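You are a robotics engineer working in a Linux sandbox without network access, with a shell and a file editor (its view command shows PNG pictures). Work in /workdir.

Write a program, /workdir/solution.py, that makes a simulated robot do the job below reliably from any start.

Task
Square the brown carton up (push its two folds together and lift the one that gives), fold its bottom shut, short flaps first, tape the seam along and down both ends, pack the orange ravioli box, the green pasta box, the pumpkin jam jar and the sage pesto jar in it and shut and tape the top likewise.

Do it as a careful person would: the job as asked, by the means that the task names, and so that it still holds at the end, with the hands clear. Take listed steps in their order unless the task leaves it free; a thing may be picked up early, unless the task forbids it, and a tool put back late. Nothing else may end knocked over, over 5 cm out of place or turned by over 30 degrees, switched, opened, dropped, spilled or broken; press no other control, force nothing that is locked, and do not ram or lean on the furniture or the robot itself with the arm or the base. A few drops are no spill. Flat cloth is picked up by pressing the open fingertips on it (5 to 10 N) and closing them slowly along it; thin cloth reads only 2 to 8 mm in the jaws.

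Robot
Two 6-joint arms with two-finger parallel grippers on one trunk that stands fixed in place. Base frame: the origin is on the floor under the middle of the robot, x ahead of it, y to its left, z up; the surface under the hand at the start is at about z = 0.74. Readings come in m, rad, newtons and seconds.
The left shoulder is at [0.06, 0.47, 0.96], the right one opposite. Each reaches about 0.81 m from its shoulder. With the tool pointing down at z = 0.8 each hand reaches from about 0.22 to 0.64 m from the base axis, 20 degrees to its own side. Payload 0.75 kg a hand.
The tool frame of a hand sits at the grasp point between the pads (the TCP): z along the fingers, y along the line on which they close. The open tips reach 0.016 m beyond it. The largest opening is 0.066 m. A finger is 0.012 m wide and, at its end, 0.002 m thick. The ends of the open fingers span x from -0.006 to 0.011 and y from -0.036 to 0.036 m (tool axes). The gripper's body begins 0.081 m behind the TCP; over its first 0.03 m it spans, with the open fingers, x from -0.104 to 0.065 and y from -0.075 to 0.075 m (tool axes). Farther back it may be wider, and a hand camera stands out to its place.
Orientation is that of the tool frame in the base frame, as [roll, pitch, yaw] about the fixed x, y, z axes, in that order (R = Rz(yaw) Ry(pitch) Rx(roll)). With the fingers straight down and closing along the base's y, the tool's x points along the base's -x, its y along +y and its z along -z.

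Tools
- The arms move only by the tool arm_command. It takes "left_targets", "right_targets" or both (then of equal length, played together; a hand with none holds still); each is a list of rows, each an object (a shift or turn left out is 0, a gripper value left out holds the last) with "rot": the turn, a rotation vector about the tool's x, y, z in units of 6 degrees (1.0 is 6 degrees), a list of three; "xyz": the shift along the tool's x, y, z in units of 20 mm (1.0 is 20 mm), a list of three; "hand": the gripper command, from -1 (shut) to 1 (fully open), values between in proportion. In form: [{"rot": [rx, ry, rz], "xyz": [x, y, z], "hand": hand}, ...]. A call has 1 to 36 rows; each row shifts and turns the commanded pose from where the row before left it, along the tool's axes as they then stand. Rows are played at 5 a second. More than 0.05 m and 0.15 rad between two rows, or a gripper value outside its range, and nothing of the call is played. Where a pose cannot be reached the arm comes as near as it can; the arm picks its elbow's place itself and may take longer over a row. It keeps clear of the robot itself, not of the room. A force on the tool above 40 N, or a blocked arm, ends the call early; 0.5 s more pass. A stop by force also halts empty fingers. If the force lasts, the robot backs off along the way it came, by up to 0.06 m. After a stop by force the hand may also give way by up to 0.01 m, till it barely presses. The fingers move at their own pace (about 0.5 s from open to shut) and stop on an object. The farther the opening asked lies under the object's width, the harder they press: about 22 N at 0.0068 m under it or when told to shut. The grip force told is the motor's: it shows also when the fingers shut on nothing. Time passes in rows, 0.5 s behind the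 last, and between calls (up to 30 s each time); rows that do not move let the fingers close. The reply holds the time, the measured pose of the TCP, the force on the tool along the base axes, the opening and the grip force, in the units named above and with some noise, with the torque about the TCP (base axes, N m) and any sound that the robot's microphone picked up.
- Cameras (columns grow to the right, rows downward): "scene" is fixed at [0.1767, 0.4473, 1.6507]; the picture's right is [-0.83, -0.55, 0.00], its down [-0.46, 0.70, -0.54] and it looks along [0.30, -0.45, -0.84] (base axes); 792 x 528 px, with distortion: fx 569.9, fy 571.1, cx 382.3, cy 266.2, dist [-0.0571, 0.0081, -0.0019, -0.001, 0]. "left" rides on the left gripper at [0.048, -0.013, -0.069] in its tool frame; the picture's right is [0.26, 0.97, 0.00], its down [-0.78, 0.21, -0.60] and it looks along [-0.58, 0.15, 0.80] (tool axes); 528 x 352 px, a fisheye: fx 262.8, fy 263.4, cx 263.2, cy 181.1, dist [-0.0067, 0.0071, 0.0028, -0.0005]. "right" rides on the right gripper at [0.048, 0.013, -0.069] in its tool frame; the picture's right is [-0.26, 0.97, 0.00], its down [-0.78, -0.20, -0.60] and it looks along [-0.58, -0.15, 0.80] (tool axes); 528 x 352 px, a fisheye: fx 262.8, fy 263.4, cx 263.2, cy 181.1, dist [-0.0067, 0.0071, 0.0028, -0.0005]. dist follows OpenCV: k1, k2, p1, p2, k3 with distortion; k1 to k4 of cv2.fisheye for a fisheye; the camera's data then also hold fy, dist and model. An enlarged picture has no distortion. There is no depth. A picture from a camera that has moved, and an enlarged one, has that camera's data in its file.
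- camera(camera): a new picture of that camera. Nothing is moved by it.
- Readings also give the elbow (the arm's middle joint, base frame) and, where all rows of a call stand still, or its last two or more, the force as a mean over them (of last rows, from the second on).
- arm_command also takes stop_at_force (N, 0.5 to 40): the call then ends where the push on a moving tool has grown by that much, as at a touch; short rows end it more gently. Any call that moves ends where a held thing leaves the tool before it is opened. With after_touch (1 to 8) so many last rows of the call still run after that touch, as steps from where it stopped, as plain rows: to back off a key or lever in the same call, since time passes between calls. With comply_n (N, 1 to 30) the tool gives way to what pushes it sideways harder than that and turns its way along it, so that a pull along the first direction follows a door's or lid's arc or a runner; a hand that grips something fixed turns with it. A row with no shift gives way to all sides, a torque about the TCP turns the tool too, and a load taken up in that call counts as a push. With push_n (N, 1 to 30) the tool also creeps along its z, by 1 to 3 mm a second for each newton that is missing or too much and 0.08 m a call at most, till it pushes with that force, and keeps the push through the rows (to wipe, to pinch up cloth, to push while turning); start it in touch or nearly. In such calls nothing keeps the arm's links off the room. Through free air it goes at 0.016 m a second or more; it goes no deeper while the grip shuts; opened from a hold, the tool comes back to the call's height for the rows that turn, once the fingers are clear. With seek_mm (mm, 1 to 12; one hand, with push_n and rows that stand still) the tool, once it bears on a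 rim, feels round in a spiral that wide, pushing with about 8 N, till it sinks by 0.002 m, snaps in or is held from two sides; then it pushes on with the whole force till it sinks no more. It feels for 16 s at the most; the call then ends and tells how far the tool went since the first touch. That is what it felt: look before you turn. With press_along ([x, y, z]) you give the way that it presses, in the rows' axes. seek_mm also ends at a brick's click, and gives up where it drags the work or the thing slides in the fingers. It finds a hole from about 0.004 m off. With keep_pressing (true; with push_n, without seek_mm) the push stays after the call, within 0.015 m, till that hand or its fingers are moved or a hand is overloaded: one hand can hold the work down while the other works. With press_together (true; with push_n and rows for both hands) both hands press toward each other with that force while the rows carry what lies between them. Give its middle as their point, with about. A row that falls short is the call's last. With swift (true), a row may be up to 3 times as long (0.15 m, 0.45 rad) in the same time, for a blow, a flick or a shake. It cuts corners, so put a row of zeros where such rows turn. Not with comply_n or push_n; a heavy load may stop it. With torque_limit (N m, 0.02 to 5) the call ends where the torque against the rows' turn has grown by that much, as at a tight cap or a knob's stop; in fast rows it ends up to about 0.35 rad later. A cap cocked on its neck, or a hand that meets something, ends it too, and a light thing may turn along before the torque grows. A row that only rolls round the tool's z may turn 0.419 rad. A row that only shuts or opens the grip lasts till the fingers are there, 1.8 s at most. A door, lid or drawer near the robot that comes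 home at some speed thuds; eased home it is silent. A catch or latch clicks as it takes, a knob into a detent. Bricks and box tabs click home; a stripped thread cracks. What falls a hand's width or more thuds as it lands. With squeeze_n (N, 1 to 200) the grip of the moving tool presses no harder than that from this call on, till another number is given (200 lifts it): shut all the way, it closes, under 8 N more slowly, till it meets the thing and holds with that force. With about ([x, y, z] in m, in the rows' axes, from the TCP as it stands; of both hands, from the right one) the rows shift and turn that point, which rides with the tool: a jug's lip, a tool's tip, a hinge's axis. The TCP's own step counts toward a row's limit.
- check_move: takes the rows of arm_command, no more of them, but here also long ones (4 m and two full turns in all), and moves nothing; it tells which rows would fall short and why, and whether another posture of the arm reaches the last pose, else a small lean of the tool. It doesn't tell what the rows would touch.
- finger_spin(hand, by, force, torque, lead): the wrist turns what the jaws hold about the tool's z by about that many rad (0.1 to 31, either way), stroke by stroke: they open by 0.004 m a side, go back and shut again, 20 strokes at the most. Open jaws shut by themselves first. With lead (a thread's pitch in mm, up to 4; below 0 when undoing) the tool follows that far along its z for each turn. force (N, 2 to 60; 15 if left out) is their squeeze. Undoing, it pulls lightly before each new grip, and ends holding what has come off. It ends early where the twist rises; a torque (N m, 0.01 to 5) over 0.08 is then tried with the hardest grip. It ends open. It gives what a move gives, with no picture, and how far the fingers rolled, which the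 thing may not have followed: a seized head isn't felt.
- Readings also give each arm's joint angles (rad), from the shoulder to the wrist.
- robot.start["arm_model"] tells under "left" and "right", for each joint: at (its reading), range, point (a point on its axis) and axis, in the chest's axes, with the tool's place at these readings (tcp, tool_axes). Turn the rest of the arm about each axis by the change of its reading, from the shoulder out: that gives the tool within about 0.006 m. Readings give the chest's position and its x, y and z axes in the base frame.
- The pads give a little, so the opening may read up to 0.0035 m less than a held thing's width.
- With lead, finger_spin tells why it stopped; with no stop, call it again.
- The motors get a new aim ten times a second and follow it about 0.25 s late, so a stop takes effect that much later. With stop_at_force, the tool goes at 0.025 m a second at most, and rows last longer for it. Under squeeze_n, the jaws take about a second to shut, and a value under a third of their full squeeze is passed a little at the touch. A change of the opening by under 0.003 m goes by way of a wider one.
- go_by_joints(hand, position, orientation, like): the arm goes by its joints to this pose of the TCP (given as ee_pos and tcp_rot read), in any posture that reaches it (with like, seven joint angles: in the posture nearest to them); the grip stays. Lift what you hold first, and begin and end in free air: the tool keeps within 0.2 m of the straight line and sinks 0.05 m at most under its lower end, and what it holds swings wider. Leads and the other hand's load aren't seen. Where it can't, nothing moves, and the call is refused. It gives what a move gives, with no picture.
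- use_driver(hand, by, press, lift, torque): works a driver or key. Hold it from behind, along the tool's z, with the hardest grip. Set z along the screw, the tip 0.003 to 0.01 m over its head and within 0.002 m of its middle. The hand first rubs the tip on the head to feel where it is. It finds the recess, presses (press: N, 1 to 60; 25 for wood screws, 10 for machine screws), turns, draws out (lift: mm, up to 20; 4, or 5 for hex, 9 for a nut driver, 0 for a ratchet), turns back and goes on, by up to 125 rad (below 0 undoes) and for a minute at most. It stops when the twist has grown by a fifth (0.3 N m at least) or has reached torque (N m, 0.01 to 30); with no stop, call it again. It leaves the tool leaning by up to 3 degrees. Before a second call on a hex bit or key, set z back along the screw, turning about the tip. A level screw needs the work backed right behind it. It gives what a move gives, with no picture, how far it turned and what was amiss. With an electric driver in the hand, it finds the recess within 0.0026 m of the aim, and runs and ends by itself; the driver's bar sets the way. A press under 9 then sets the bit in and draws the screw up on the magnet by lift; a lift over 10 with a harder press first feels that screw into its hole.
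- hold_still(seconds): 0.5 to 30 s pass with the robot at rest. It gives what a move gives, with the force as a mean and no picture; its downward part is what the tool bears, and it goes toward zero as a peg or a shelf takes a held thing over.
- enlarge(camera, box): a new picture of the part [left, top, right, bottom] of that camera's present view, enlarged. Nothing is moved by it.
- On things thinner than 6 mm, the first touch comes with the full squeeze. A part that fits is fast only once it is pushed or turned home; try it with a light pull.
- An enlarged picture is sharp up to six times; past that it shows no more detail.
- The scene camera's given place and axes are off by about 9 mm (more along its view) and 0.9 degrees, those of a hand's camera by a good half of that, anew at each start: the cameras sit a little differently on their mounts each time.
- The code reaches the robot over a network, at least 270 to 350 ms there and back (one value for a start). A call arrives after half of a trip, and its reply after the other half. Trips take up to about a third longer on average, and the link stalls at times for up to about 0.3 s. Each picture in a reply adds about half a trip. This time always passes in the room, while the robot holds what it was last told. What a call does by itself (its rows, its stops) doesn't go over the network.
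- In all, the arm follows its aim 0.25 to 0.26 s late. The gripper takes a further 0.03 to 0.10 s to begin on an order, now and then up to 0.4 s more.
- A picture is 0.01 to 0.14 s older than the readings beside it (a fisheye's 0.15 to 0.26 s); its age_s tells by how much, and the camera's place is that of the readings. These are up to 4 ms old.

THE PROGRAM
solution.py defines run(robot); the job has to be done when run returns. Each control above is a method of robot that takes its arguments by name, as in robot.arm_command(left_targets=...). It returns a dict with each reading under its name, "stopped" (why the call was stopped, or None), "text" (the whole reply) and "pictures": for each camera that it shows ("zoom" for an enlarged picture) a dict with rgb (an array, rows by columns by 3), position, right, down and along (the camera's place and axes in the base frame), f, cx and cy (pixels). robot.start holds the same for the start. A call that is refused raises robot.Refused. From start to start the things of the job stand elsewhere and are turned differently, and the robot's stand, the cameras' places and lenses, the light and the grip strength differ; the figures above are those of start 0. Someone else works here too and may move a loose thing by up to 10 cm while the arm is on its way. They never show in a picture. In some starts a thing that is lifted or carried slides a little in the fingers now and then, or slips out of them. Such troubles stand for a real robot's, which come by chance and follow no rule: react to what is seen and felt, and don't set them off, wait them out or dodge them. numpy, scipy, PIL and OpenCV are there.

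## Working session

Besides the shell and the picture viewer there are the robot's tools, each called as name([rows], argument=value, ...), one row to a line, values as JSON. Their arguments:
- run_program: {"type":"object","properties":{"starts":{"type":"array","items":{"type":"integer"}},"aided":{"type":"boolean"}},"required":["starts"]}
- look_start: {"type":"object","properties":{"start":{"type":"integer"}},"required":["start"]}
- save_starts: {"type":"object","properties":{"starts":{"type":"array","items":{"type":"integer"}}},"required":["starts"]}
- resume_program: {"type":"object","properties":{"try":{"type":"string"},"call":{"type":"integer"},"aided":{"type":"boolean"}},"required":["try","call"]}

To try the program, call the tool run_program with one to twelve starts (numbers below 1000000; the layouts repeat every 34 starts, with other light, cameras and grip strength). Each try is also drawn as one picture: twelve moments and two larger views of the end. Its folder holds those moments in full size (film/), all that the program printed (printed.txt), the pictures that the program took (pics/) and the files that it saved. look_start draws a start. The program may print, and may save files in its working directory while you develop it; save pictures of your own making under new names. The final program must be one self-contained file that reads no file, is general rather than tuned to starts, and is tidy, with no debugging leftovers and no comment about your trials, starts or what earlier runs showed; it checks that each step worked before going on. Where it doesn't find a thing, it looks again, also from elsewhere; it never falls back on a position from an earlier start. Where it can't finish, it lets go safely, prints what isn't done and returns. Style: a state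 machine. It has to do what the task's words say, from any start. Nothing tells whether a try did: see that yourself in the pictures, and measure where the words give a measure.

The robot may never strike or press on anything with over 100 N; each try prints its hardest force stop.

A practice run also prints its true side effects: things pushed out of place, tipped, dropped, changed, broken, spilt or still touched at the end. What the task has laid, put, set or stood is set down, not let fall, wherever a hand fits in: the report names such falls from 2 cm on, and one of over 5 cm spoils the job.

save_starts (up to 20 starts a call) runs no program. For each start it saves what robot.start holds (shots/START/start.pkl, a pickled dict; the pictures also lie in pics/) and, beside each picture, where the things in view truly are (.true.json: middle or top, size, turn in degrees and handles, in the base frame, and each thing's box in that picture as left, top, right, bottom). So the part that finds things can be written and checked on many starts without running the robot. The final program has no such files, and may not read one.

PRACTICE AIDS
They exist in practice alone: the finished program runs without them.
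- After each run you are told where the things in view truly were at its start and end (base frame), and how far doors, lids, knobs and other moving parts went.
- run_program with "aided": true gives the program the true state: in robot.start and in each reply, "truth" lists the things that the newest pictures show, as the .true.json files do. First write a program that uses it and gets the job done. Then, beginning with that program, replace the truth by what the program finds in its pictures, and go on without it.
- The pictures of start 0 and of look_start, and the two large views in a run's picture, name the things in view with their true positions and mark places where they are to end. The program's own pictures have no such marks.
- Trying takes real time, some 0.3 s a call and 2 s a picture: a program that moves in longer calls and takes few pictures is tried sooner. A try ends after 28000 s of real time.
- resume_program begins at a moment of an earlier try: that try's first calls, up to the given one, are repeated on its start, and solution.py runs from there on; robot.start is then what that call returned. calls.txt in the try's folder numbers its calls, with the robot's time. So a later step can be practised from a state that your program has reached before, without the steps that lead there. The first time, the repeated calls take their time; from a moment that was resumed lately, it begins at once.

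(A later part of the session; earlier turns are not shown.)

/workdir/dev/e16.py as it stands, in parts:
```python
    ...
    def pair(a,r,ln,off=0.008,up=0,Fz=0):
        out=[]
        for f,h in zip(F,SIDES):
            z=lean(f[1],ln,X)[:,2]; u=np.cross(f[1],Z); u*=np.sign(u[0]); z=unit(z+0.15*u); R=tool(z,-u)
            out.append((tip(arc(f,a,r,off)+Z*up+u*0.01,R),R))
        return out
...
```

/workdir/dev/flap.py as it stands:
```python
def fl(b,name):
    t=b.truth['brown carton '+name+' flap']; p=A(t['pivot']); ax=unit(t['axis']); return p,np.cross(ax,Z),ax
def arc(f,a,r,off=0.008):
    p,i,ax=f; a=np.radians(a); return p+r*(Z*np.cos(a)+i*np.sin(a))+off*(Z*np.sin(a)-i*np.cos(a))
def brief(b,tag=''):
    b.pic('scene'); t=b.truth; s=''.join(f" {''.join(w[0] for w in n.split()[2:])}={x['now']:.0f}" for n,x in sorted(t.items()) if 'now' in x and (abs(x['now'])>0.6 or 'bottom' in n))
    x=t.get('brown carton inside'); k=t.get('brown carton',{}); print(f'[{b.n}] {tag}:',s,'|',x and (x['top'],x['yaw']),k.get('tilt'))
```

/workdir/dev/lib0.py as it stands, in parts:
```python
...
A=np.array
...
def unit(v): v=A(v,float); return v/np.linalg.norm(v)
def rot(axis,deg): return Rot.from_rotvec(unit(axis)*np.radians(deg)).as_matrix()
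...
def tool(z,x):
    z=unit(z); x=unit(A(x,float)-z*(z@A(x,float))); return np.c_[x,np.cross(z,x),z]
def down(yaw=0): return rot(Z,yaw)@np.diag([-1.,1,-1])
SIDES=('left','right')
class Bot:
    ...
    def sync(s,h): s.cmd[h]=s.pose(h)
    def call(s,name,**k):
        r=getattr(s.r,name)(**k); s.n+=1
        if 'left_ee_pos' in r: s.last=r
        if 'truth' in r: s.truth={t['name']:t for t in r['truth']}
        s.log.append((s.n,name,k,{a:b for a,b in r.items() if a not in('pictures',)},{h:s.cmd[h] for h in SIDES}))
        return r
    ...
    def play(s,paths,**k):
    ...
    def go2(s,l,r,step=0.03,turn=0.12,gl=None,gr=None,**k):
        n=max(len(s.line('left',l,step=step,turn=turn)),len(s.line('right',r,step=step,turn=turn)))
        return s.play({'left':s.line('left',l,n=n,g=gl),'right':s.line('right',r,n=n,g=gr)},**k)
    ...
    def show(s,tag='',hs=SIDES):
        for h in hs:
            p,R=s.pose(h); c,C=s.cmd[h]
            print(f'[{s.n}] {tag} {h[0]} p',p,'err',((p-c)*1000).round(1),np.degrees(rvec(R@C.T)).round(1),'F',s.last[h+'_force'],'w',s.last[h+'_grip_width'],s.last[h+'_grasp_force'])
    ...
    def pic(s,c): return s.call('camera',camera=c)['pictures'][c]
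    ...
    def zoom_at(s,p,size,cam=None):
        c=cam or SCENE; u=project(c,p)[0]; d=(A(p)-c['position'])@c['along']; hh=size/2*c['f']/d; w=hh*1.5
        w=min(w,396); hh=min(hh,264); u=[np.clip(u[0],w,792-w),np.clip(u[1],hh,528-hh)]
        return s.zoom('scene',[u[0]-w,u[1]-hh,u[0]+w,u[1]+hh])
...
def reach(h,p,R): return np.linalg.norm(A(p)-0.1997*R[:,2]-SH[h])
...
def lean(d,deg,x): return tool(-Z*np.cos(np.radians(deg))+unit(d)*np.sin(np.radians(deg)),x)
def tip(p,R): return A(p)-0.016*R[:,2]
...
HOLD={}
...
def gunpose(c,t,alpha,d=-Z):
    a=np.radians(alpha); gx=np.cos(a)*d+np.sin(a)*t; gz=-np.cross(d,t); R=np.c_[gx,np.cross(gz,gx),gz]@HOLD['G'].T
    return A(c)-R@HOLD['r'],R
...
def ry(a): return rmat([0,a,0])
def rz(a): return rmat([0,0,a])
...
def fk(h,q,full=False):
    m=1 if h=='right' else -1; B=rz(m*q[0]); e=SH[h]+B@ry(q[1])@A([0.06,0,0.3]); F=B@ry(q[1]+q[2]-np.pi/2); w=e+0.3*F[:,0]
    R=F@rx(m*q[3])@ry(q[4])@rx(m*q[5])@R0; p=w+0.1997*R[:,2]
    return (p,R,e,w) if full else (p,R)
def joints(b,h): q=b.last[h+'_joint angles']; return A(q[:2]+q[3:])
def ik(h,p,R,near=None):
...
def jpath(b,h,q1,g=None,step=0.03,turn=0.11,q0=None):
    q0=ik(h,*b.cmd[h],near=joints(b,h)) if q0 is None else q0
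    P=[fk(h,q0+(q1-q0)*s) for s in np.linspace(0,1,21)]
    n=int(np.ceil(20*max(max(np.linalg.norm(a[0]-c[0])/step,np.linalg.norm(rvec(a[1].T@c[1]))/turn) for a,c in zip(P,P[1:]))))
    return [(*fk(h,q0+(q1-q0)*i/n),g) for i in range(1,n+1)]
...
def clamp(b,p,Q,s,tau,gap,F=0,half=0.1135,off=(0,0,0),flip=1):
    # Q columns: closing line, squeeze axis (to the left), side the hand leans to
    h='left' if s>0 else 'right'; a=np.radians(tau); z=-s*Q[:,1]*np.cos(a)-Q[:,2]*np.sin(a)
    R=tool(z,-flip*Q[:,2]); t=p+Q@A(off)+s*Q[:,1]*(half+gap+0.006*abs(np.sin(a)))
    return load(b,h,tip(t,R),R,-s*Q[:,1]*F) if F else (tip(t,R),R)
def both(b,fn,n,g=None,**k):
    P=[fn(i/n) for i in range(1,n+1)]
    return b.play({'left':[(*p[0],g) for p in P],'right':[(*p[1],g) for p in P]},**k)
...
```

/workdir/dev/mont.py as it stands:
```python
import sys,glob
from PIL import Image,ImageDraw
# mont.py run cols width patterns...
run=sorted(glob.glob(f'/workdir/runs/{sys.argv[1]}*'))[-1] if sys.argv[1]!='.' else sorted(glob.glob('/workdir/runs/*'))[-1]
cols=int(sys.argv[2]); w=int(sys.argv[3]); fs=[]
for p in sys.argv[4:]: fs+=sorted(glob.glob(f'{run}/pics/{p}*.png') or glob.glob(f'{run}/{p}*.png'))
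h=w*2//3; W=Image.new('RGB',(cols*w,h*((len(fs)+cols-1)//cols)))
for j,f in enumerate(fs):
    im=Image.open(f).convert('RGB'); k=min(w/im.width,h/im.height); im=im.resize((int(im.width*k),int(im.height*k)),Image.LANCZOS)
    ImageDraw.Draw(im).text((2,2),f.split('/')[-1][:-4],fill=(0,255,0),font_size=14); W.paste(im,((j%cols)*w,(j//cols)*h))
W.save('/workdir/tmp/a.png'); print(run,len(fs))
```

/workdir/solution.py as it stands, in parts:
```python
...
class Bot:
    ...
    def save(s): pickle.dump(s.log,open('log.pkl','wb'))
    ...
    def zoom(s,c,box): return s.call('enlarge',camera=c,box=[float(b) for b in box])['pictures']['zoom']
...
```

```bash
cd /workdir
cat > dev/reachgun.py <<'E'
import sys; sys.path.insert(0,'/workdir/dev')
from lib0 import *
def hold(beta,rev,gx0=-0.05):
    G=ry(np.radians(beta))@np.diag([-1.,1,-1])
    if rev: G=rz(np.pi)@G
    HOLD['G']=G; HOLD['r']=G@A([0.1415-gx0,-0.0338,0])
def check(cx,cy,psi,top,ends=(0,45,45)):
    t=rot(Z,psi)@Y; c=A([cx,cy,top]); out=[]
    for s,dz,ha in((-0.125,-0.055,ends[0]),(-0.125,0.012,ends[0]),(-0.05,0.012,ends[1]),(0.05,0.012,ends[1]),(0.125,0.012,ends[2]),(0.125,-0.06,ends[2])):
        p,R=gunpose(c+t*s+Z*dz,t,-ha); q=ik('right',p,R)
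        if q is None: out.append(None); continue
        out.append((q[0],reach('right',p,R),fk('right',q[0],True)[3]))
    return out
for rev in(0,1):
  hold(45 if rev else 39,rev)
  for psi in(0,15,30,45):
    for cx,cy in((0.42,-0.14),(0.42,-0.20)):
      for top in(0.92,0.845):
        o=check(cx,cy,psi,top)
        print('rev',rev,'psi',psi,cx,cy,top,'reach',[x and round(x[1],2) for x in o],'roll',[x and round(x[0][5],1) for x in o],'q4',[x and round(x[0][3],1) for x in o],'wrist',o[-1] and o[-1][2].round(2))
E
python3 dev/reachgun.py | sed 's/np.float64//g; s/[()]//g'
```

```text
rev 0 psi 0 0.42 -0.14 0.92 reach [0.35, 0.39, 0.57, None, None, None] roll [-2.0, -2.2, -2.5, None, None, None] q4 [-0.8, -0.7, -1.1, None, None, None] wrist None
rev 0 psi 0 0.42 -0.14 0.845 reach [0.3, 0.34, 0.54, None, None, None] roll [-1.6, -1.9, -2.3, None, None, None] q4 [-1.2, -0.9, -1.1, None, None, None] wrist None
rev 0 psi 0 0.42 -0.2 0.92 reach [0.32, 0.37, 0.52, 0.6, None, None] roll [-2.2, -2.4, -2.3, -2.6, None, None] q4 [-0.7, -0.5, -1.1, -1.1, None, None] wrist None
rev 0 psi 0 0.42 -0.2 0.845 reach [0.28, 0.32, 0.49, 0.58, None, None] roll [-1.7, -2.2, -2.2, -2.4, None, None] q4 [-1.1, -0.7, -1.1, -1.1, None, None] wrist None
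rev 0 psi 15 0.42 -0.14 0.92 reach [0.36, 0.41, 0.52, 0.59, None, None] roll [-2.6, -2.8, -2.4, -2.6, None, None] q4 [-0.4, -0.3, -1.1, -1.1, None, None] wrist None
rev 0 psi 15 0.42 -0.14 0.845 reach [0.32, 0.36, 0.49, 0.57, None, None] roll [-2.1, -2.6, -2.2, -2.4, None, None] q4 [-0.9, -0.5, -1.2, -1.1, None, None] wrist None
rev 0 psi 15 0.42 -0.2 0.92 reach [0.34, 0.39, 0.47, 0.54, 0.6, 0.58] roll [-3.1, -3.1, -2.4, -2.4, -2.7, -2.4] q4 [-0.1, -0.0, -1.1, -1.1, -1.1, -1.1] wrist [0.19 0.07 1.11]
rev 0 psi 15 0.42 -0.2 0.845 reach [0.3, 0.34, 0.44, 0.51, 0.58, 0.56] roll [-2.9, -3.1, -2.1, -2.2, -2.4, -2.2] q4 [-0.2, -0.1, -1.2, -1.1, -1.1, -1.1] wrist [0.19 0.07 1.03]
rev 0 psi 30 0.42 -0.14 0.92 reach [0.39, 0.44, 0.47, 0.53, 0.58, 0.56] roll [2.8, 2.9, -2.5, -2.5, -2.6, -2.4] q4 [0.3, 0.2, -1.2, -1.1, -1.1, -1.1] wrist [0.12 0.06 1.11]
rev 0 psi 30 0.42 -0.14 0.845 reach [0.36, 0.39, 0.44, 0.5, 0.56, 0.54] roll [2.4, 2.7, -2.2, -2.3, -2.4, -2.2] q4 [0.7, 0.3, -1.3, -1.2, -1.1, -1.2] wrist [0.12 0.06 1.03]
rev 0 psi 30 0.42 -0.2 0.92 reach [0.38, 0.42, 0.42, 0.48, 0.53, 0.5] roll [2.4, 2.6, -2.4, -2.4, -2.5, -2.3] q4 [0.6, 0.4, -1.2, -1.1, -1.1, -1.2] wrist [0.12 0.   1.11]
rev 0 psi 30 0.42 -0.2 0.845 reach [0.34, 0.38, 0.38, 0.45, 0.5, 0.48] roll [1.9, 2.4, -2.2, -2.2, -2.3, -2.1] q4 [1.0, 0.6, -1.3, -1.2, -1.2, -1.2] wrist [0.12 0.   1.03]
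rev 0 psi 45 0.42 -0.14 0.92 reach [0.44, 0.48, 0.42, 0.46, 0.5, 0.47] roll [2.2, 2.4, -2.5, -2.5, -2.5, -2.3] q4 [0.7, 0.5, -1.2, -1.2, -1.1, -1.2] wrist [ 0.08 -0.02  1.11]
rev 0 psi 45 0.42 -0.14 0.845 reach [0.41, 0.43, 0.39, 0.43, 0.47, 0.46] roll [1.9, 2.2, -2.2, -2.2, -2.3, -2.1] q4 [1.0, 0.7, -1.4, -1.3, -1.2, -1.3] wrist [ 0.08 -0.02  1.03]
rev 0 psi 45 0.42 -0.2 0.92 reach [0.43, 0.47, 0.37, 0.41, 0.45, 0.42] roll [2.0, 2.2, -2.5, -2.4, -2.4, -2.2] q4 [0.8, 0.7, -1.2, -1.2, -1.2, -1.3] wrist [ 0.08 -0.08  1.11]
rev 0 psi 45 0.42 -0.2 0.845 reach [0.39, 0.42, 0.34, 0.37, 0.42, 0.4] roll [1.7, 2.0, -2.2, -2.1, -2.2, -1.9] q4 [1.1, 0.8, -1.5, -1.3, -1.3, -1.4] wrist [ 0.08 -0.08  1.03]
rev 1 psi 0 0.42 -0.14 0.92 reach [0.37, 0.41, 0.59, None, None, None] roll [1.0, 0.8, 0.6, None, None, None] q4 [-0.7, -0.6, -1.1, None, None, None] wrist None
rev 1 psi 0 0.42 -0.14 0.845 reach [0.32, 0.36, 0.56, None, None, None] roll [1.3, 1.0, 0.8, None, None, None] q4 [-0.9, -0.7, -1.0, None, None, None] wrist None
rev 1 psi 0 0.42 -0.2 0.92 reach [0.34, 0.39, 0.54, None, None, None] roll [0.8, 0.6, 0.7, None, None, None] q4 [-0.5, -0.4, -1.0, None, None, None] wrist None
rev 1 psi 0 0.42 -0.2 0.845 reach [0.29, 0.34, 0.51, 0.6, None, None] roll [1.1, 0.8, 0.9, 0.7, None, None] q4 [-0.8, -0.5, -1.0, -1.1, None, None] wrist None
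rev 1 psi 15 0.42 -0.14 0.92 reach [0.38, 0.43, 0.54, None, None, None] roll [0.4, 0.3, 0.6, None, None, None] q4 [-0.3, -0.2, -1.0, None, None, None] wrist None
rev 1 psi 15 0.42 -0.14 0.845 reach [0.34, 0.38, 0.51, 0.59, None, None] roll [0.6, 0.4, 0.8, 0.6, None, None] q4 [-0.5, -0.3, -1.1, -1.0, None, None] wrist None
rev 1 psi 15 0.42 -0.2 0.92 reach [0.36, 0.41, 0.49, 0.56, None, 0.6] roll [0.1, 0.0, 0.7, 0.6, None, 0.6] q4 [-0.0, -0.0, -1.1, -1.0, None, -1.1] wrist [0.2  0.09 1.12]
rev 1 psi 15 0.42 -0.2 0.845 reach [0.32, 0.36, 0.46, 0.53, 0.6, 0.58] roll [0.1, 0.1, 0.9, 0.8, 0.6, 0.8] q4 [-0.1, -0.0, -1.1, -1.0, -1.1, -1.0] wrist [0.2  0.09 1.04]
rev 1 psi 30 0.42 -0.14 0.92 reach [0.41, 0.46, 0.49, 0.55, 0.6, 0.58] roll [-0.3, -0.2, 0.6, 0.6, 0.4, 0.6] q4 [0.2, 0.2, -1.1, -1.0, -1.1, -1.0] wrist [0.13 0.08 1.12]
rev 1 psi 30 0.42 -0.14 0.845 reach [0.38, 0.41, 0.46, 0.52, 0.58, 0.56] roll [-0.4, -0.3, 0.8, 0.8, 0.6, 0.8] q4 [0.3, 0.2, -1.1, -1.1, -1.0, -1.1] wrist [0.13 0.08 1.04]
rev 1 psi 30 0.42 -0.2 0.92 reach [0.4, 0.44, 0.44, 0.5, 0.55, 0.52] roll [-0.6, -0.5, 0.6, 0.7, 0.6, 0.8] q4 [0.4, 0.3, -1.1, -1.1, -1.0, -1.1] wrist [0.13 0.02 1.12]
rev 1 psi 30 0.42 -0.2 0.845 reach [0.36, 0.4, 0.41, 0.47, 0.52, 0.5] roll [-0.8, -0.6, 0.9, 0.9, 0.8, 1.0] q4 [0.6, 0.4, -1.2, -1.1, -1.1, -1.1] wrist [0.13 0.02 1.04]
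rev 1 psi 45 0.42 -0.14 0.92 reach [0.46, 0.5, 0.44, 0.48, 0.52, 0.49] roll [-0.7, -0.6, 0.5, 0.6, 0.6, 0.8] q4 [0.5, 0.4, -1.1, -1.1, -1.1, -1.1] wrist [ 0.08 -0.    1.12]
rev 1 psi 45 0.42 -0.14 0.845 reach [0.42, 0.45, 0.41, 0.45, 0.49, 0.48] roll [-1.0, -0.8, 0.8, 0.8, 0.8, 1.0] q4 [0.7, 0.5, -1.2, -1.2, -1.1, -1.2] wrist [ 0.08 -0.    1.04]
rev 1 psi 45 0.42 -0.2 0.92 reach [0.45, 0.48, 0.39, 0.43, 0.47, 0.44] roll [-0.9, -0.8, 0.5, 0.6, 0.7, 0.9] q4 [0.6, 0.5, -1.1, -1.1, -1.1, -1.1] wrist [ 0.08 -0.06  1.12]
rev 1 psi 45 0.42 -0.2 0.845 reach [0.41, 0.44, 0.36, 0.4, 0.44, 0.42] roll [-1.2, -1.0, 0.8, 0.9, 0.9, 1.1] q4 [0.8, 0.6, -1.3, -1.2, -1.1, -1.2] wrist [ 0.08 -0.06  1.04]
```

```bash
cd /workdir; cat runs/009*/solution.py | sed -n '/^def main/,$p'; cat dev/e7.py dev/e6.py; ls runs/011*/pics runs/012*/pics | head -60
```

```text
def main(b):
    b.go2(([0.3,0.25,1.05],None),([0.36,-0.48,0.95],down(0))); b.pic('right'); g=b.truth['red tape gun']; gunt(b)
    Rg=rot(Z,g['yaw']); p=A(g['centre'])+Rg@A([-0.05,-0.0167,0]); p[2]=0.768; R=down(g['yaw'])
    servo(b,'right',p+Z*0.06,R,g=0.4); servo(b,'right',p,R,step=0.015); b.show('at',['right']); b.pic('right')
    b.hand('right',-1,n=5); b.show('shut',['right'])
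    b.rel('right',[0,0,0.12],step=0.015); b.show('up',['right']); b.pic('right'); gunt(b)
    b.zoom_at(p+Z*0.1,0.35)
    t=Y
    b.go('right',*gunpose([0.425,-0.36,0.85],t,-45),turn=0.1); b.show('upright',['right']); b.pic('right'); gunt(b)
    b.zoom_at([0.425,-0.33,0.9],0.35)
    b.go('right',*gunpose([0.425,-0.36,0.785],t,-45),step=0.015)
    for i in range(5): b.rel('right',[0,0,-0.007],n=2); b.show('dn',['right']); print(roller(b))
    b.zoom_at([0.425,-0.3,0.78],0.2)
    for i in range(3): b.rel('right',[0,0.05,0],step=0.01); b.show('drag',['right']); print(b.last['text'].split('\n')[0], [k for k in b.last if 'sound' in k])
    b.zoom_at([0.425,-0.3,0.78],0.25)
def lw(b,tag):
    b.pic('scene'); t=b.truth; x=t.get('brown carton'); n=[t[k]['now'] for k in('brown carton left wall','brown carton right wall') if k in t]
    bw=t.get('brown carton back wall',{})
    print(f'[{b.n}] t={b.last["clock"]:.0f}',tag,n[0],bw.get('pivot'),x and (x['centre'],x['tilt']))
    return n[0],A(bw['pivot'])
def main(b):
    u,v=X,Y
    RL=lean(-v,55,-Z)
    b.go('left',[0.35,0.25,1.0],down(0))
    R=down(0)
    for goal in (110,130,150):
        th,C=lw(b,'before'); a=np.radians(th); B=C-0.15*(-np.cos(a)*v+np.sin(a)*Z)
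        arc=lambda t,r:B+r*(-np.cos(np.radians(t))*v+np.sin(np.radians(t))*Z)
        b.go('right',arc(th,0.15)+v*0.015+Z*0.05,R,g=0.2)
        b.go('right',arc(th,0.15)+v*0.015+Z*0.02); b.show('on',['right'])
        ts=np.linspace(th,goal,5)
        for t0,t in zip(ts,ts[1:]):
            b.play({'right':[(arc(s,0.15)+v*0.02+Z*0.003,R,None) for s in np.linspace(t0,t,5)]}); b.show('',['right']); lw(b,f'{t:.0f}')
        b.rel('right',[0,0,0.08],step=0.01); lw(b,'free')
        break
def main(b):
    sethold(39); t=-X
    b.go('right',*gunpose([0.455,-0.125,0.80],t,-15),step=0.025)
    b.rel('right',[0,0,-0.04],step=0.007)
    for i in range(4): b.rel('right',[0,0,-0.007],n=2); b.show('dn',['right'])
    b.zoom_at([0.42,-0.13,0.78],0.25);inhand(b)
    for i in range(2): b.rel('right',t*0.045,step=0.005); b.show('drag',['right'])
    b.zoom_at([0.42,-0.13,0.78],0.25);inhand(b)
    b.rel('right',[0,0.0,0.08],step=0.01); b.show('lift',['right'])
    b.zoom_at([0.42,-0.13,0.78],0.25);inhand(b)
runs/011_start11/pics:
018_scene.json
018_scene.png
020_right.json
020_right.png
031_zoom.json
031_zoom.png
036_zoom.json
036_zoom.png
038_zoom.json
038_zoom.png

runs/012_start11/pics:
021_right.json
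021_right.png
023_scene.json
023_scene.png
033_zoom.json
033_zoom.png
037_zoom.json
037_zoom.png
040_zoom.json
040_zoom.png
```

```bash
cd /workdir; python3 - <<'E'
from PIL import Image
import glob
fs=sorted(glob.glob('runs/009*/pics/*zoom.png'))[:2]+['runs/011_start11/pics/031_zoom.png','runs/011_start11/pics/020_right.png']+sorted(glob.glob('runs/009*/pics/*right.png'))[:2]
print(fs)
W=Image.new('RGB',(1500,700))
for j,f in enumerate(fs):
    im=Image.open(f).convert('RGB'); k=min(500/im.width,350/im.height); W.paste(im.resize((int(im.width*k),int(im.height*k))),((j%3)*500,(j//3)*350))
W.save('tmp/a.png')
E
cat runs/011*/solution.py | sed -n '/^def main/,$p'
```

```text
['runs/009_start11/pics/015_zoom.png', 'runs/009_start11/pics/019_zoom.png', 'runs/011_start11/pics/031_zoom.png', 'runs/011_start11/pics/020_right.png', 'runs/009_start11/pics/000_right.png', 'runs/009_start11/pics/002_right.png']
def main(b):
    sethold(39); t=-X
    jgo(b,'right',*gunpose([0.53,-0.30,0.84],t,-20)); b.pic('right'); inhand(b,'upright')
    b.go('right',*gunpose([0.53,-0.30,0.79],t,-20),step=0.015)
    for i in range(7): b.rel('right',[0,0,-0.007],n=2); b.show('dn',['right'])
    b.zoom_at([0.45,-0.3,0.8],0.3);inhand(b)
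    for i in range(3): b.rel('right',t*0.05,step=0.01); b.show('drag',['right'])
    b.zoom_at([0.45,-0.3,0.8],0.3);inhand(b)
    b.rel('right',[0,0.0,0.08],step=0.01); b.show('lift',['right'])
    b.zoom_at([0.45,-0.3,0.8],0.3);inhand(b)
```

View /workdir/tmp/a.png

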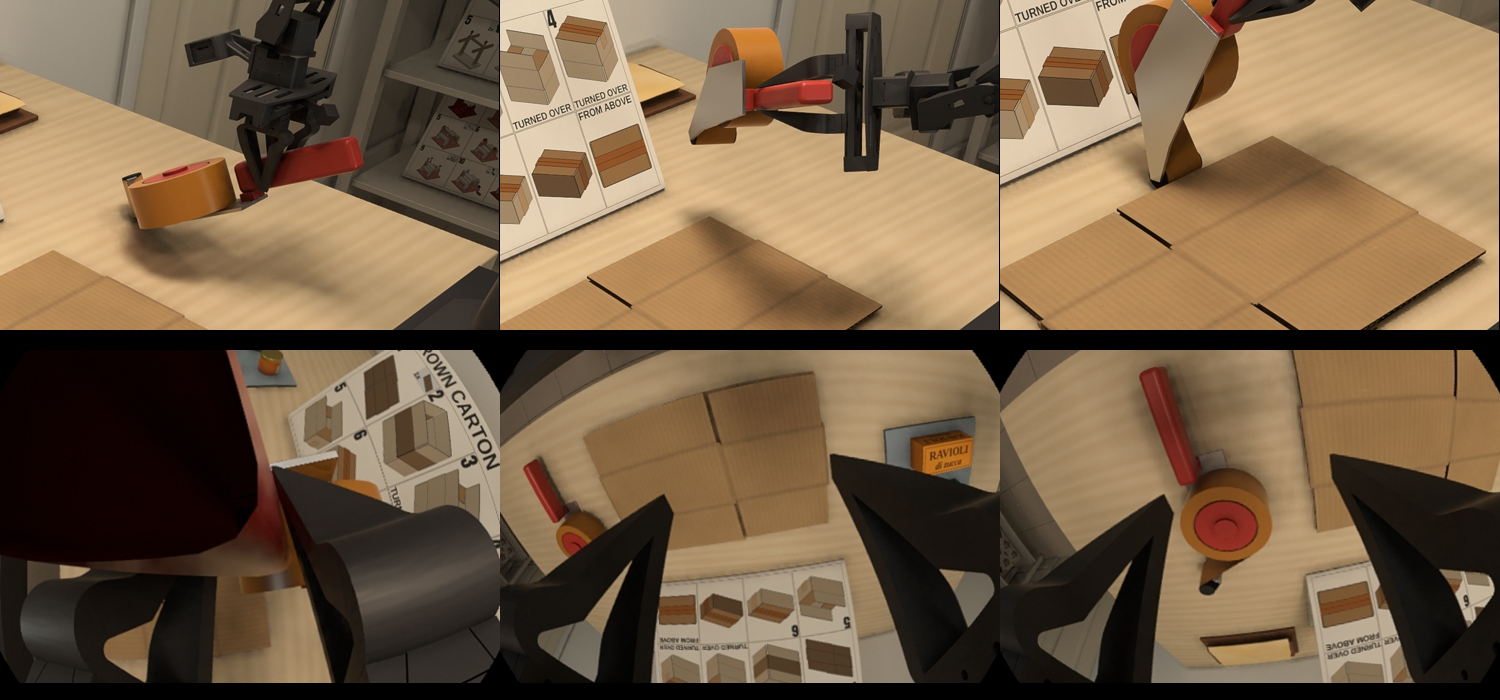

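```bash
cd /workdir
cat >> dev/flap.py <<'E'
def box(b):
    T=b.truth; W={k:A(T['brown carton '+k+' wall']['centre']) for k in('left','right')}; c=(W['left']+W['right'])/2; v=unit((W['left']-W['right'])*A([1,1,0]))
    if v@A([-0.5,0.87,0])<0: v=-v
    return c,v
def frames(c,v,top):
    u=np.cross(v,Z); p=A([c[0],c[1],top]); return [(p+v*0.11-Z*0.0035,-v,u),(p-v*0.11-Z*0.0035,v,u)],[(p-u*0.075,u,v),(p+u*0.075,-u,v)]
def move(b,c,v,c1,psi1,F=12,tau=20):
    psi=np.degrees(np.arctan2(-v[0],v[1])); pair=lambda p,ps,gap,F=0:[clamp(b,p,rot(Z,ps),s,tau,gap,F) for s in(1,-1)]
    b.go2(*pair(c+Z*0.14,psi,0.05),gl=0.5,gr=0.5); b.go2(*pair(c,psi,0.02))
    both(b,lambda s:pair(c,psi,0.02*(1-s)-0.003*s,F*s+0.01),6)
    both(b,lambda s:pair(c+(c1-c)*s+Z*0.03*min(1,5*s,5*(1-s)),psi+(psi1-psi)*s,-0.003,F),20)
    both(b,lambda s:pair(c1,psi1,-0.003+0.03*s,F*(1-s)+0.01),6)
    b.go2(*pair(c1+Z*0.14,psi1,0.05))
def shorts(b,F,a,r,ln,off=0.008,up=0):
    out=[]
    for f in F:
        z=lean(f[1],ln,X)[:,2]; u=f[2]; z=unit(z+0.15*u); R=tool(z,-u)
        out.append((tip(arc(f,a,r,off)+Z*up+u*0.01,R),R))
    return out
def longs(b,G,a,r,off,up=0,fw=0,sh=(0.03,-0.01),ln=40):
    out=[]; v=G[0][2]
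    for f,s,d in zip(G,(1,-1),sh):
        R=lean(-s*v,ln,s*v); out.append((tip(arc(f,a,r,off)+v*d+Z*up-f[1]*(0.034-fw*(s>0)),R),R))
    return out
E
cat > dev/e17.py <<'E'
def main(b):
    b.pic('scene'); c,v=box(b)
    b.go2((b.cmd['left'][0]+Z*0.05+v*0.05,None),(b.cmd['right'][0]+Z*0.05-v*0.05,None))
    move(b,c,v,A([0.42,-0.16,0.866]),35); brief(b,'moved'); c,v=box(b); print(c,v); F,G=frames(c,v,0.9165)
    b.go2(*shorts(b,F,90,0.04,25,0.01,0.09),gl=-1,gr=-1); b.go2(*shorts(b,F,90,0.04,25,0.01))
    both(b,lambda s:shorts(b,F,90+75*s,0.04,25-25*s*s,0.003),12); b.call('hold_still',seconds=3); brief(b,'165'); b.show()
    both(b,lambda s:shorts(b,F,165-30*s,0.04,20*s,0.003,0.12*s*s),8); brief(b,'rel'); c,v=box(b); F,G=frames(c,v,0.9165)
    b.go2(*longs(b,G,0,0.06,0.025,0.06),gl=1,gr=1); b.go2(*longs(b,G,0,0.06,0.025))
    both(b,lambda s:longs(b,G,30*s,0.06,0.025-0.022*s),6); brief(b,'30'); b.show()
    both(b,lambda s:longs(b,G,30+60*s,0.06-0.005*s,0.003-0.008*s),10); brief(b,'90'); b.show()
    both(b,lambda s:longs(b,G,90,0.055,-0.005+0.004*np.sin(np.pi*s),fw=0.054*s,sh=(0.03+0.04*s,-0.01)),8); brief(b,'over'); b.show()
    b.zoom_at(c+Z*0.05,0.35); b.pic('left')
E
./mk -r 028 83 dev/flap.py dev/e17.py
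```

```text
runs/028_start14 camera
```

resume_program(try="runs/028_start14", call=83, aided=true)

```text
start 14: the program crashed; ended at 308 s after 12 calls; force stops 0; side effects: none; picture: runs/029_start14/film.png
truly, at the start (base frame, m): brown carton middle [0.369, -0.03, 0.742], turned -72.0 degrees; orange ravioli box middle [0.518, 0.282, 0.768], turned -83.0 degrees; brown carton inside top [0.327, -0.044, 0.818], turned -72.0 degrees; green pasta box middle [0.424, 0.271, 0.768], turned -83.0 degrees; pumpkin jam jar middle [0.314, 0.306, 0.772], turned -83.0 degrees; sage pesto jar middle [0.325, 0.211, 0.772], turned -83.0 degrees; gift board middle [0.414, 0.27, 0.744], turned -83.0 degrees; brown carton left wall middle [0.358, 0.004, 0.748], turned to 2.0 degrees (shut 90.0, open 0.0); brown carton left bottom flap middle [0.278, -0.023, 0.748], turned to 0.0 degrees (shut 90.0, open 0.0); brown carton front bottom flap middle [0.285, -0.058, 0.742], turned to 0.0 degrees (shut 90.0, open 0.0); brown carton left top flap middle [0.439, 0.031, 0.748], turned to 0.0 degrees (shut 90.0, open 0.0); brown carton front top flap middle [0.454, -0.002, 0.742], turned to 0.0 degrees (shut 90.0, open 0.0); brown carton back wall middle [0.417, -0.172, 0.751], turned to 178.0 degrees (shut 90.0, open 0.0); brown carton back bottom flap middle [0.332, -0.2, 0.751], turned to 0.0 degrees (shut 90.0, open 0.0); brown carton back top flap middle [0.501, -0.144, 0.751], turned to 0.0 degrees (shut 90.0, open 0.0); brown carton right bottom flap middle [0.347, -0.232, 0.744], turned to -0.0 degrees (shut 90.0, open 0.0)
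truly, at the end (base frame, m): brown carton middle [0.347, -0.186, 0.866], turned -63.0 degrees; orange ravioli box middle [0.518, 0.282, 0.768], turned -83.0 degrees; green pasta box middle [0.424, 0.271, 0.768], turned -83.0 degrees; pumpkin jam jar middle [0.314, 0.306, 0.772], turned -83.0 degrees; sage pesto jar middle [0.325, 0.211, 0.772], turned -83.0 degrees; brown carton left wall middle [0.363, -0.049, 0.866], turned to 91.8 degrees (shut 90.0, open 0.0); brown carton left bottom flap middle [0.381, -0.082, 0.918], turned to 82.1 degrees (shut 90.0, open 0.0); brown carton right wall middle [0.466, -0.248, 0.866], turned to 91.8 degrees (shut 90.0, open 0.0); brown carton right bottom flap middle [0.447, -0.215, 0.916], turned to 85.9 degrees (shut 90.0, open 0.0); brown carton left top flap middle [0.363, -0.049, 0.782], turned to -0.0 degrees (shut 90.0, open 0.0); brown carton right top flap middle [0.466, -0.248, 0.782], turned to 0.0 degrees (shut 90.0, open 0.0); brown carton back bottom flap middle [0.481, -0.111, 0.955], turned to -0.4 degrees (shut 90.0, open 0.0); brown carton front bottom flap middle [0.347, -0.187, 0.955], turned to -1.3 degrees (shut 90.0, open 0.0); brown carton back wall middle [0.481, -0.111, 0.866], turned to 88.2 degrees (shut 90.0, open 0.0); brown carton back top flap middle [0.481, -0.111, 0.778], turned to 1.2 degrees (shut 90.0, open 0.0); brown carton front top flap middle [0.347, -0.187, 0.778], turned to -1.0 degrees (shut 90.0, open 0.0)
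truly, parts that move: brown carton left wall turns from 90 (shut) to 0 (open) degrees: 2 at the start, 2 to 92.4 on the way, 91.8 at the end; brown carton left bottom flap turns from 90 (shut) to 0 (open) degrees: 0 at the start, 0 to 148.6 on the way, 82.1 at the end; brown carton front bottom flap turns from 90 (shut) to 0 (open) degrees: 0 at the start, -1.5 to 0 on the way, -1.3 at the end; brown carton left top flap turns from 90 (shut) to 0 (open) degrees: 0 at the start, 0 to 0 on the way, -0 at the end; brown carton front top flap turns from 90 (shut) to 0 (open) degrees: 0 at the start, -1 to 1.4 on the way, -1 at the end; brown carton back wall turns from 90 (shut) to 0 (open) degrees: 178 at the start, 87.6 to 178 on the way, 88.2 at the end; brown carton back bottom flap turns from 90 (shut) to 0 (open) degrees: 0 at the start, -0.5 to 0 on the way, -0.4 at the end; brown carton back top flap turns from 90 (shut) to 0 (open) degrees: 0 at the start, -0.1 to 2.5 on the way, 1.2 at the end
  REACH 89 ['left hand out of reach, approached as far as the arm can: row 18 (row 18: joint 6 at its end (1 is at the shoulder); short by 0.009 m and 0.052 rad)']
  REACH 90 ['left hand out of reach, approached as far as the arm can: row 1 (row 1: joint 4, 6 at its end (1 is at the shoulder); short by 0.022 m and 0.14 rad)']
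  REACH 91 ['left hand out of reach, approached as far as the arm can: row 2 (row 2: joint 4, 6 at its end (1 is at the shoulder); short by 0.01 m and 0.035 rad)']
[92] moved:  bbf=-0 bw=88 fbf=-1 ftf=-1 lbf=82 lw=92 rbf=86 rw=92 | ([0.415, -0.151, 0.911], -63.0) 90
[ 0.4145 -0.1485  0.866 ] [-0.4597  0.8881  0.    ]
  REACH 93 ['left hand out of reach, approached as far as the arm can: row 1 (row 1: joint 4, 6 at its end (1 is at the shoulder); short by 0.008 m and 0.105 rad)']
  REACH 94 ['left hand out of reach, approached as far as the arm can: row 1 (row 1: joint 4, 6 at its end (1 is at the shoulder); short by 0.004 m and 0.122 rad)']
Traceback (most recent call last):
  File "solution.py", line 107, in run
    try: main(b)
         ~~~~^^^
  File "solution.py", line 234, in main
    both(b,lambda s:shorts(b,F,90+75*s,0.04,25-25*s*s,0.003),12); b.call('hold_still',seconds=3); brief(b,'165'); b.show()
    ~~~~^^^^^^^^^^^^^^^^^^^^^^^^^^^^^^^^^^^^^^^^^^^^^^^^^^^^^^^^
  File "solution.py", line 193, in both
    return b.play({'left':[(*p[0],g) for p in P],'right':[(*p[1],g) for p in P]},**k)
           ~~~~~~^^^^^^^^^^^^^^^^^^^^^^^^^^^^^^^^^^^^^^^^^^^^^^^^^^^^^^^^^^^^^^^^^^^^
  File "solution.py", line 46, in play
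    r=s.call('arm_command',**kw)
  File "solution.py", line 28, in call
    r=getattr(s.r,name)(**k); s.n+=1
Refused: row 1 steps farther than a row can; nothing moved
```

```bash
cd /workdir
cat > dev/e17.py <<'E'
def main(b):
    b.pic('scene'); c,v=box(b); F,G=frames(c,v,0.9165); q=joints(b,'left'); print(q); b.sync('left')
    w=fk('left',q,True)[3]; q1=ik('left',w+v*0.05+Z*0.24-Z*0.1997,down(0))[0]; q1[3:]=q[3:]
    b.play({'left':jpath(b,'left',q1,q0=q)}); q2=ik('left',*shorts(b,F,90,0.04,25,0.01,0.14)[0])[0]; print(q2)
    b.play({'left':jpath(b,'left',q2,q0=q1)}); print(joints(b,'left'))
    b.go2(*shorts(b,F,90,0.04,25,0.01,0.09),gl=-1,gr=-1); b.go2(*shorts(b,F,90,0.04,25,0.01))
    both(b,lambda s:shorts(b,F,90+75*s,0.04,25-15*s*s,0.003),12); b.call('hold_still',seconds=5); brief(b,'165'); b.show()
    both(b,lambda s:shorts(b,F,165-30*s,0.04,10+15*s,0.003,0.12*s*s),8); brief(b,'rel'); c,v=box(b); F,G=frames(c,v,0.9165)
    b.go2(*longs(b,G,0,0.06,0.025,0.06),gl=1,gr=1); b.go2(*longs(b,G,0,0.06,0.025))
    both(b,lambda s:longs(b,G,30*s,0.06,0.025-0.022*s),6); brief(b,'30'); b.show()
    both(b,lambda s:longs(b,G,30+60*s,0.06-0.005*s,0.003-0.008*s),10); brief(b,'90'); b.show()
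    both(b,lambda s:longs(b,G,90,0.055,-0.005+0.004*np.sin(np.pi*s),fw=0.054*s,sh=(0.03+0.04*s,-0.01)),8); brief(b,'over'); b.show()
    b.zoom_at(c+Z*0.05,0.35); b.pic('left')
E
sed -i 's/sh=(0.03,-0.01),ln=40/sh=(0.03,-0.01),ln=33/' dev/flap.py
./mk -r 029 92 dev/flap.py dev/e17.py; python3 - <<'E'
import sys; sys.path.insert(0,'/workdir/dev')
exec(open('/workdir/dev/lib0.py').read()+open('/workdir/dev/flap.py').read())
F,G=frames(A([0.4145,-0.1485,0.866]),A([-0.4597,0.8881,0]),0.9165)
for P in(shorts(0,F,90,0.04,25,0.01,0.14),shorts(0,F,165,0.04,10,0.003),longs(0,G,0,0.06,0.025,0.06),longs(0,G,90,0.055,-0.005),longs(0,G,90,0.055,-0.005,fw=0.054,sh=(0.07,-0.01))):
    print([(round(reach(h,*p),3),ik(h,*p) and ik(h,*p)[0].round(1)) for h,p in zip(SIDES,P)])
E
```

```text
runs/029_start14 camera
[(np.float64(0.627), None), (np.float64(0.532), array([ 0.4,  0.3,  1.2,  0.4,  1.5, -0. ]))]
[(np.float64(0.592), array([ 1.1,  0.9,  0.6, -0.1,  1.4,  1.6])), (np.float64(0.458), array([ 0.5,  0.4,  1.6,  0.2,  1. , -0.1]))]
[(np.float64(0.629), None), (np.float64(0.65), None)]
[(np.float64(0.581), array([ 1.1,  0.9,  0.8, -0. ,  0.9,  0.1])), (np.float64(0.533), array([ 0.5,  0.6,  1.2,  0.6,  1.4, -1.7]))]
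[(np.float64(0.542), array([ 1. ,  0.7,  1.1,  0. ,  0.8, -0.1])), (np.float64(0.533), array([ 0.5,  0.6,  1.2,  0.6,  1.4, -1.7]))]
```

```bash
cd /workdir; cat >> dev/flap.py <<'E'
def longs(b,G,a,r,off,up=0,fw=0,sl=0.035):
    u,v=G[0][1],G[0][2]; RL=lean(-v,45,v); RR=tool(-Z+0.47*v+0.36*u,-u)
    return (tip(arc(G[0],a,r,off)+v*sl+Z*up-u*(0.034-fw),RL),RL),(tip(arc(G[1],a,r,off+0.02*np.cos(np.radians(a)))-v*0.04+Z*up,RR),RR)
E
cat > dev/e17.py <<'E'
def main(b):
    b.pic('scene'); c,v=box(b); F,G=frames(c,v,0.9165); q=joints(b,'left'); print(q); b.sync('left')
    w=fk('left',q,True)[3]; q1=ik('left',w+v*0.07+Z*0.22-Z*0.1997,down(0))[0]; q1[3:]=q[3:]
    b.play({'left':jpath(b,'left',q1,q0=q)}); q2=ik('left',*shorts(b,F,90,0.04,35,0.01,0.10)[0])[0]; print(q2)
    b.play({'left':jpath(b,'left',q2,q0=q1)}); print(joints(b,'left'))
    b.go2(*shorts(b,F,90,0.04,35,0.01,0.10),gl=-1,gr=-1); b.go2(*shorts(b,F,90,0.04,25,0.01))
    both(b,lambda s:shorts(b,F,90+75*s,0.04,25-15*s*s,0.003),12); b.call('hold_still',seconds=10); brief(b,'165'); b.show()
    both(b,lambda s:shorts(b,F,165-30*s,0.04,10+30*s,0.003,0.13*s*s),8); brief(b,'rel'); c,v=box(b); F,G=frames(c,v,0.9165)
    b.go2(*longs(b,G,0,0.06,0.025,0.045),gl=1,gr=-1); b.go2(*longs(b,G,0,0.06,0.025))
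    both(b,lambda s:longs(b,G,30*s,0.06,0.025-0.022*s),6); brief(b,'30'); b.show()
    both(b,lambda s:longs(b,G,30+60*s,0.06-0.005*s,0.003-0.008*s),10); brief(b,'90'); b.show()
    both(b,lambda s:longs(b,G,90,0.055,-0.005+0.004*np.sin(np.pi*s),fw=0.054*s,sl=0.035+0.035*s),8); brief(b,'over'); b.show()
    b.zoom_at(c+Z*0.05,0.35); b.pic('left')
E
./mk -r 029 92 dev/flap.py dev/e17.py; python3 - <<'E'
import sys; sys.path.insert(0,'/workdir/dev')
exec(open('/workdir/dev/lib0.py').read()+open('/workdir/dev/flap.py').read())
F,G=frames(A([0.4145,-0.1485,0.866]),A([-0.4597,0.8881,0]),0.9165)
for P in(shorts(0,F,90,0.04,35,0.01,0.10),shorts(0,F,135,0.04,40,0.003,0.13),longs(0,G,0,0.06,0.025,0.045),longs(0,G,0,0.06,0.025),longs(0,G,90,0.055,-0.005),longs(0,G,90,0.055,-0.005,fw=0.054,sl=0.07)):
    print([(round(reach(h,*p),3),ik(h,*p) and ik(h,*p)[0].round(1)) for h,p in zip(SIDES,P)])
E
```

```text
runs/029_start14 camera
[(np.float64(0.572), array([ 1.1,  0.6,  0.9, -0.2,  1.1,  1.6])), (np.float64(0.506), array([ 0.3,  0.3,  1.4,  0.6,  1.4, -0.2]))]
[(np.float64(0.542), array([ 1.1,  0.5,  1.1, -0.2,  0.8,  1.7])), (np.float64(0.502), array([ 0.3,  0.3,  1.4,  0.7,  1.4, -0.3]))]
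[(np.float64(0.576), array([ 1.3,  0.7,  0.8, -0.2,  0.9,  0.3])), (np.float64(0.572), array([0.5, 0.6, 0.9, 0.4, 1.4, 0. ]))]
[(np.float64(0.561), array([ 1.3,  0.7,  1. , -0.2,  0.7,  0.3])), (np.float64(0.554), array([ 0.5,  0.6,  1. ,  0.4,  1.2, -0. ]))]
[(np.float64(0.535), array([ 1.1,  0.7,  1.2, -0.1,  0.5,  0.1])), (np.float64(0.438), array([ 0.5,  0.3,  1.7,  0.6,  0.9, -0.3]))]
[(np.float64(0.502), array([ 1. ,  0.6,  1.4,  0.1,  0.4, -0.1])), (np.float64(0.438), array([ 0.5,  0.3,  1.7,  0.6,  0.9, -0.3]))]
```

resume_program(try="runs/029_start14", call=92, aided=true)

```text
start 14: the program ran to its end; ended at 358 s after 21 calls; force stops 0; side effects: pc carton back bottom is still touched; pc carton front bottom is still touched; picture: runs/030_start14/film.png
truly, at the start (base frame, m): brown carton middle [0.369, -0.03, 0.742], turned -72.0 degrees; orange ravioli box middle [0.518, 0.282, 0.768], turned -83.0 degrees; brown carton inside top [0.327, -0.044, 0.818], turned -72.0 degrees; green pasta box middle [0.424, 0.271, 0.768], turned -83.0 degrees; pumpkin jam jar middle [0.314, 0.306, 0.772], turned -83.0 degrees; sage pesto jar middle [0.325, 0.211, 0.772], turned -83.0 degrees; gift board middle [0.414, 0.27, 0.744], turned -83.0 degrees; brown carton left wall middle [0.358, 0.004, 0.748], turned to 2.0 degrees (shut 90.0, open 0.0); brown carton left bottom flap middle [0.278, -0.023, 0.748], turned to 0.0 degrees (shut 90.0, open 0.0); brown carton front bottom flap middle [0.285, -0.058, 0.742], turned to 0.0 degrees (shut 90.0, open 0.0); brown carton left top flap middle [0.439, 0.031, 0.748], turned to 0.0 degrees (shut 90.0, open 0.0); brown carton front top flap middle [0.454, -0.002, 0.742], turned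 to 0.0 degrees (shut 90.0, open 0.0); brown carton back wall middle [0.417, -0.172, 0.751], turned to 178.0 degrees (shut 90.0, open 0.0); brown carton back bottom flap middle [0.332, -0.2, 0.751], turned to 0.0 degrees (shut 90.0, open 0.0); brown carton back top flap middle [0.501, -0.144, 0.751], turned to 0.0 degrees (shut 90.0, open 0.0); brown carton right bottom flap middle [0.347, -0.232, 0.744], turned to -0.0 degrees (shut 90.0, open 0.0)
truly, at the end (base frame, m): brown carton middle [0.306, -0.108, 0.866], turned -101.0 degrees; orange ravioli box middle [0.518, 0.282, 0.768], turned -83.0 degrees; brown carton inside top [0.381, -0.123, 0.911], turned -101.0 degrees; green pasta box middle [0.424, 0.271, 0.768], turned -83.0 degrees; pumpkin jam jar middle [0.314, 0.306, 0.772], turned -83.0 degrees; sage pesto jar middle [0.325, 0.211, 0.772], turned -83.0 degrees; brown carton back bottom flap middle [0.442, -0.142, 0.953], turned to 19.2 degrees (shut 90.0, open 0.0); brown carton front bottom flap middle [0.342, -0.115, 0.925], turned to 78.7 degrees (shut 90.0, open 0.0); brown carton left bottom flap middle [0.393, -0.054, 0.914], turned to 89.4 degrees (shut 90.0, open 0.0); brown carton back wall middle [0.455, -0.145, 0.866], turned to 92.6 degrees (shut 90.0, open 0.0); brown carton right bottom flap middle [0.367, -0.199, 0.914], turned to 88.7 degrees (shut 90.0, open 0.0); brown carton left wall middle [0.402, -0.017, 0.866], turned to 87.4 degrees (shut 90.0, open 0.0); brown carton right wall middle [0.358, -0.236, 0.866], turned to 87.4 degrees (shut 90.0, open 0.0); brown carton left top flap middle [0.402, -0.017, 0.781], turned to -0.0 degrees (shut 90.0, open 0.0); brown carton front top flap middle [0.305, -0.108, 0.778], turned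 to -0.2 degrees (shut 90.0, open 0.0); brown carton back top flap middle [0.454, -0.144, 0.778], turned to 1.7 degrees (shut 90.0, open 0.0)
truly, parts that move: brown carton left wall turns from 90 (shut) to 0 (open) degrees: 2 at the start, 2 to 92.4 on the way, 87.4 at the end; brown carton left bottom flap turns from 90 (shut) to 0 (open) degrees: 0 at the start, 0 to 136.5 on the way, 89.4 at the end; brown carton front bottom flap turns from 90 (shut) to 0 (open) degrees: 0 at the start, -1.3 to 78.7 on the way, 78.7 at the end; brown carton left top flap turns from 90 (shut) to 0 (open) degrees: 0 at the start, 0 to 0 on the way, -0 at the end; brown carton front top flap turns from 90 (shut) to 0 (open) degrees: 0 at the start, -1 to 1.4 on the way, -0.2 at the end; brown carton back wall turns from 90 (shut) to 0 (open) degrees: 178 at the start, 87.6 to 178 on the way, 92.6 at the end; brown carton back bottom flap turns from 90 (shut) to 0 (open) degrees: 0 at the start, -0.4 to 22.7 on the way, 19.2 at the end; brown carton back top flap turns from 90 (shut) to 0 (open) degrees: 0 at the start, -0.2 to 1.9 on the way, 1.7 at the end
[ 1.038  0.461  1.922  3.035  0.471 -3.018]
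[ 1.0768  0.6103  0.8727 -0.1608  1.0513  1.6376]
[ 1.086  0.588  0.867 -0.182  1.063  1.635]
[101] 165:  bbf=-0 btf=1 bw=91 fbf=-1 lbf=136 lw=89 rbf=140 rw=89 | ([0.412, -0.146, 0.911], -63.0) 90
[101]  l p [ 0.3766 -0.0596  0.9101] err [ 1.1 -3.  19.4] [-1.  -2.  -0.1] F [0.0, -0.3, 3.9] w 0.0 18.8
[101]  r p [ 0.4687 -0.2278  0.9141] err [ 1.7  5.6 23.4] [ 1.4 -2.5  0.4] F [-0.8, 3.2, 6.8] w 0.0 18.3
[103] rel:  bbf=-0 bw=91 fbf=-1 lbf=82 lw=89 rbf=86 rw=89 | ([0.409, -0.139, 0.911], -64.0) 90
[107] 30:  bbf=12 bw=89 fbf=20 lbf=83 lw=91 rbf=86 rw=91 | ([0.402, -0.148, 0.911], -69.0) 90
[107]  l p [ 0.3036 -0.1424  0.992 ] err [-12.2  -7.4  10.7] [-0.3 -1.8 -1.4] F [-0.7, -12.7, 7.2] w 0.0654 0.1
[107]  r p [ 0.4878 -0.1616  0.9961] err [ 6.1 -4.9  3.7] [-0.7 -1.2 -0.3] F [16.8, 6.7, 2.8] w 0.0 17.7
[109] 90:  bbf=23 bw=88 fbf=74 ftf=1 lbf=88 lw=92 rbf=89 rw=92 | ([0.377, -0.159, 0.911], -93.0) 90
[109]  l p [ 0.3313 -0.1301  0.9499] err [-9.3 -7.3 27.1] [-1.4 -2.3 -1.2] F [-2.6, -3.8, 7.0] w 0.0655 0.0
[109]  r p [ 0.4513 -0.1791  0.9525] err [ 7.8 -3.6 27.2] [ 0.7 -3.2 -0.6] F [6.0, 0.1, 5.9] w 0.0 17.3
[111] over:  bbf=19 btf=2 bw=93 fbf=79 lbf=89 lw=87 rbf=89 rw=87 | ([0.381, -0.123, 0.911], -101.0) 90
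[111]  l p [ 0.3617 -0.077   0.9376] err [-11.9  -9.4  14.8] [-0.9 -1.3 -1.2] F [1.3, -11.6, 6.3] w 0.0662 0.4
[111]  r p [ 0.4496 -0.1774  0.95  ] err [ 6.1 -1.9 24.7] [ 0.7 -3.1 -0.3] F [4.7, 0.7, 5.1] w 0.0 18.2
```

```bash
cd /workdir; ls runs/030*/pics; python3 dev/mont.py . 3 520 '*zoom' '*left' 'film/10' 
```

```text
120_scene.json
120_scene.png
121_scene.json
121_scene.png
130_scene.json
130_scene.png
132_scene.json
132_scene.png
136_scene.json
136_scene.png
138_scene.json
138_scene.png
140_scene.json
140_scene.png
141_zoom.json
141_zoom.png
142_left.json
142_left.png
/workdir/runs/030_start14 3
```

```bash
cd /workdir; python3 dev/mont.py . 3 520 130 132 136 138 141 142
```

```text
/workdir/runs/030_start14 6
```

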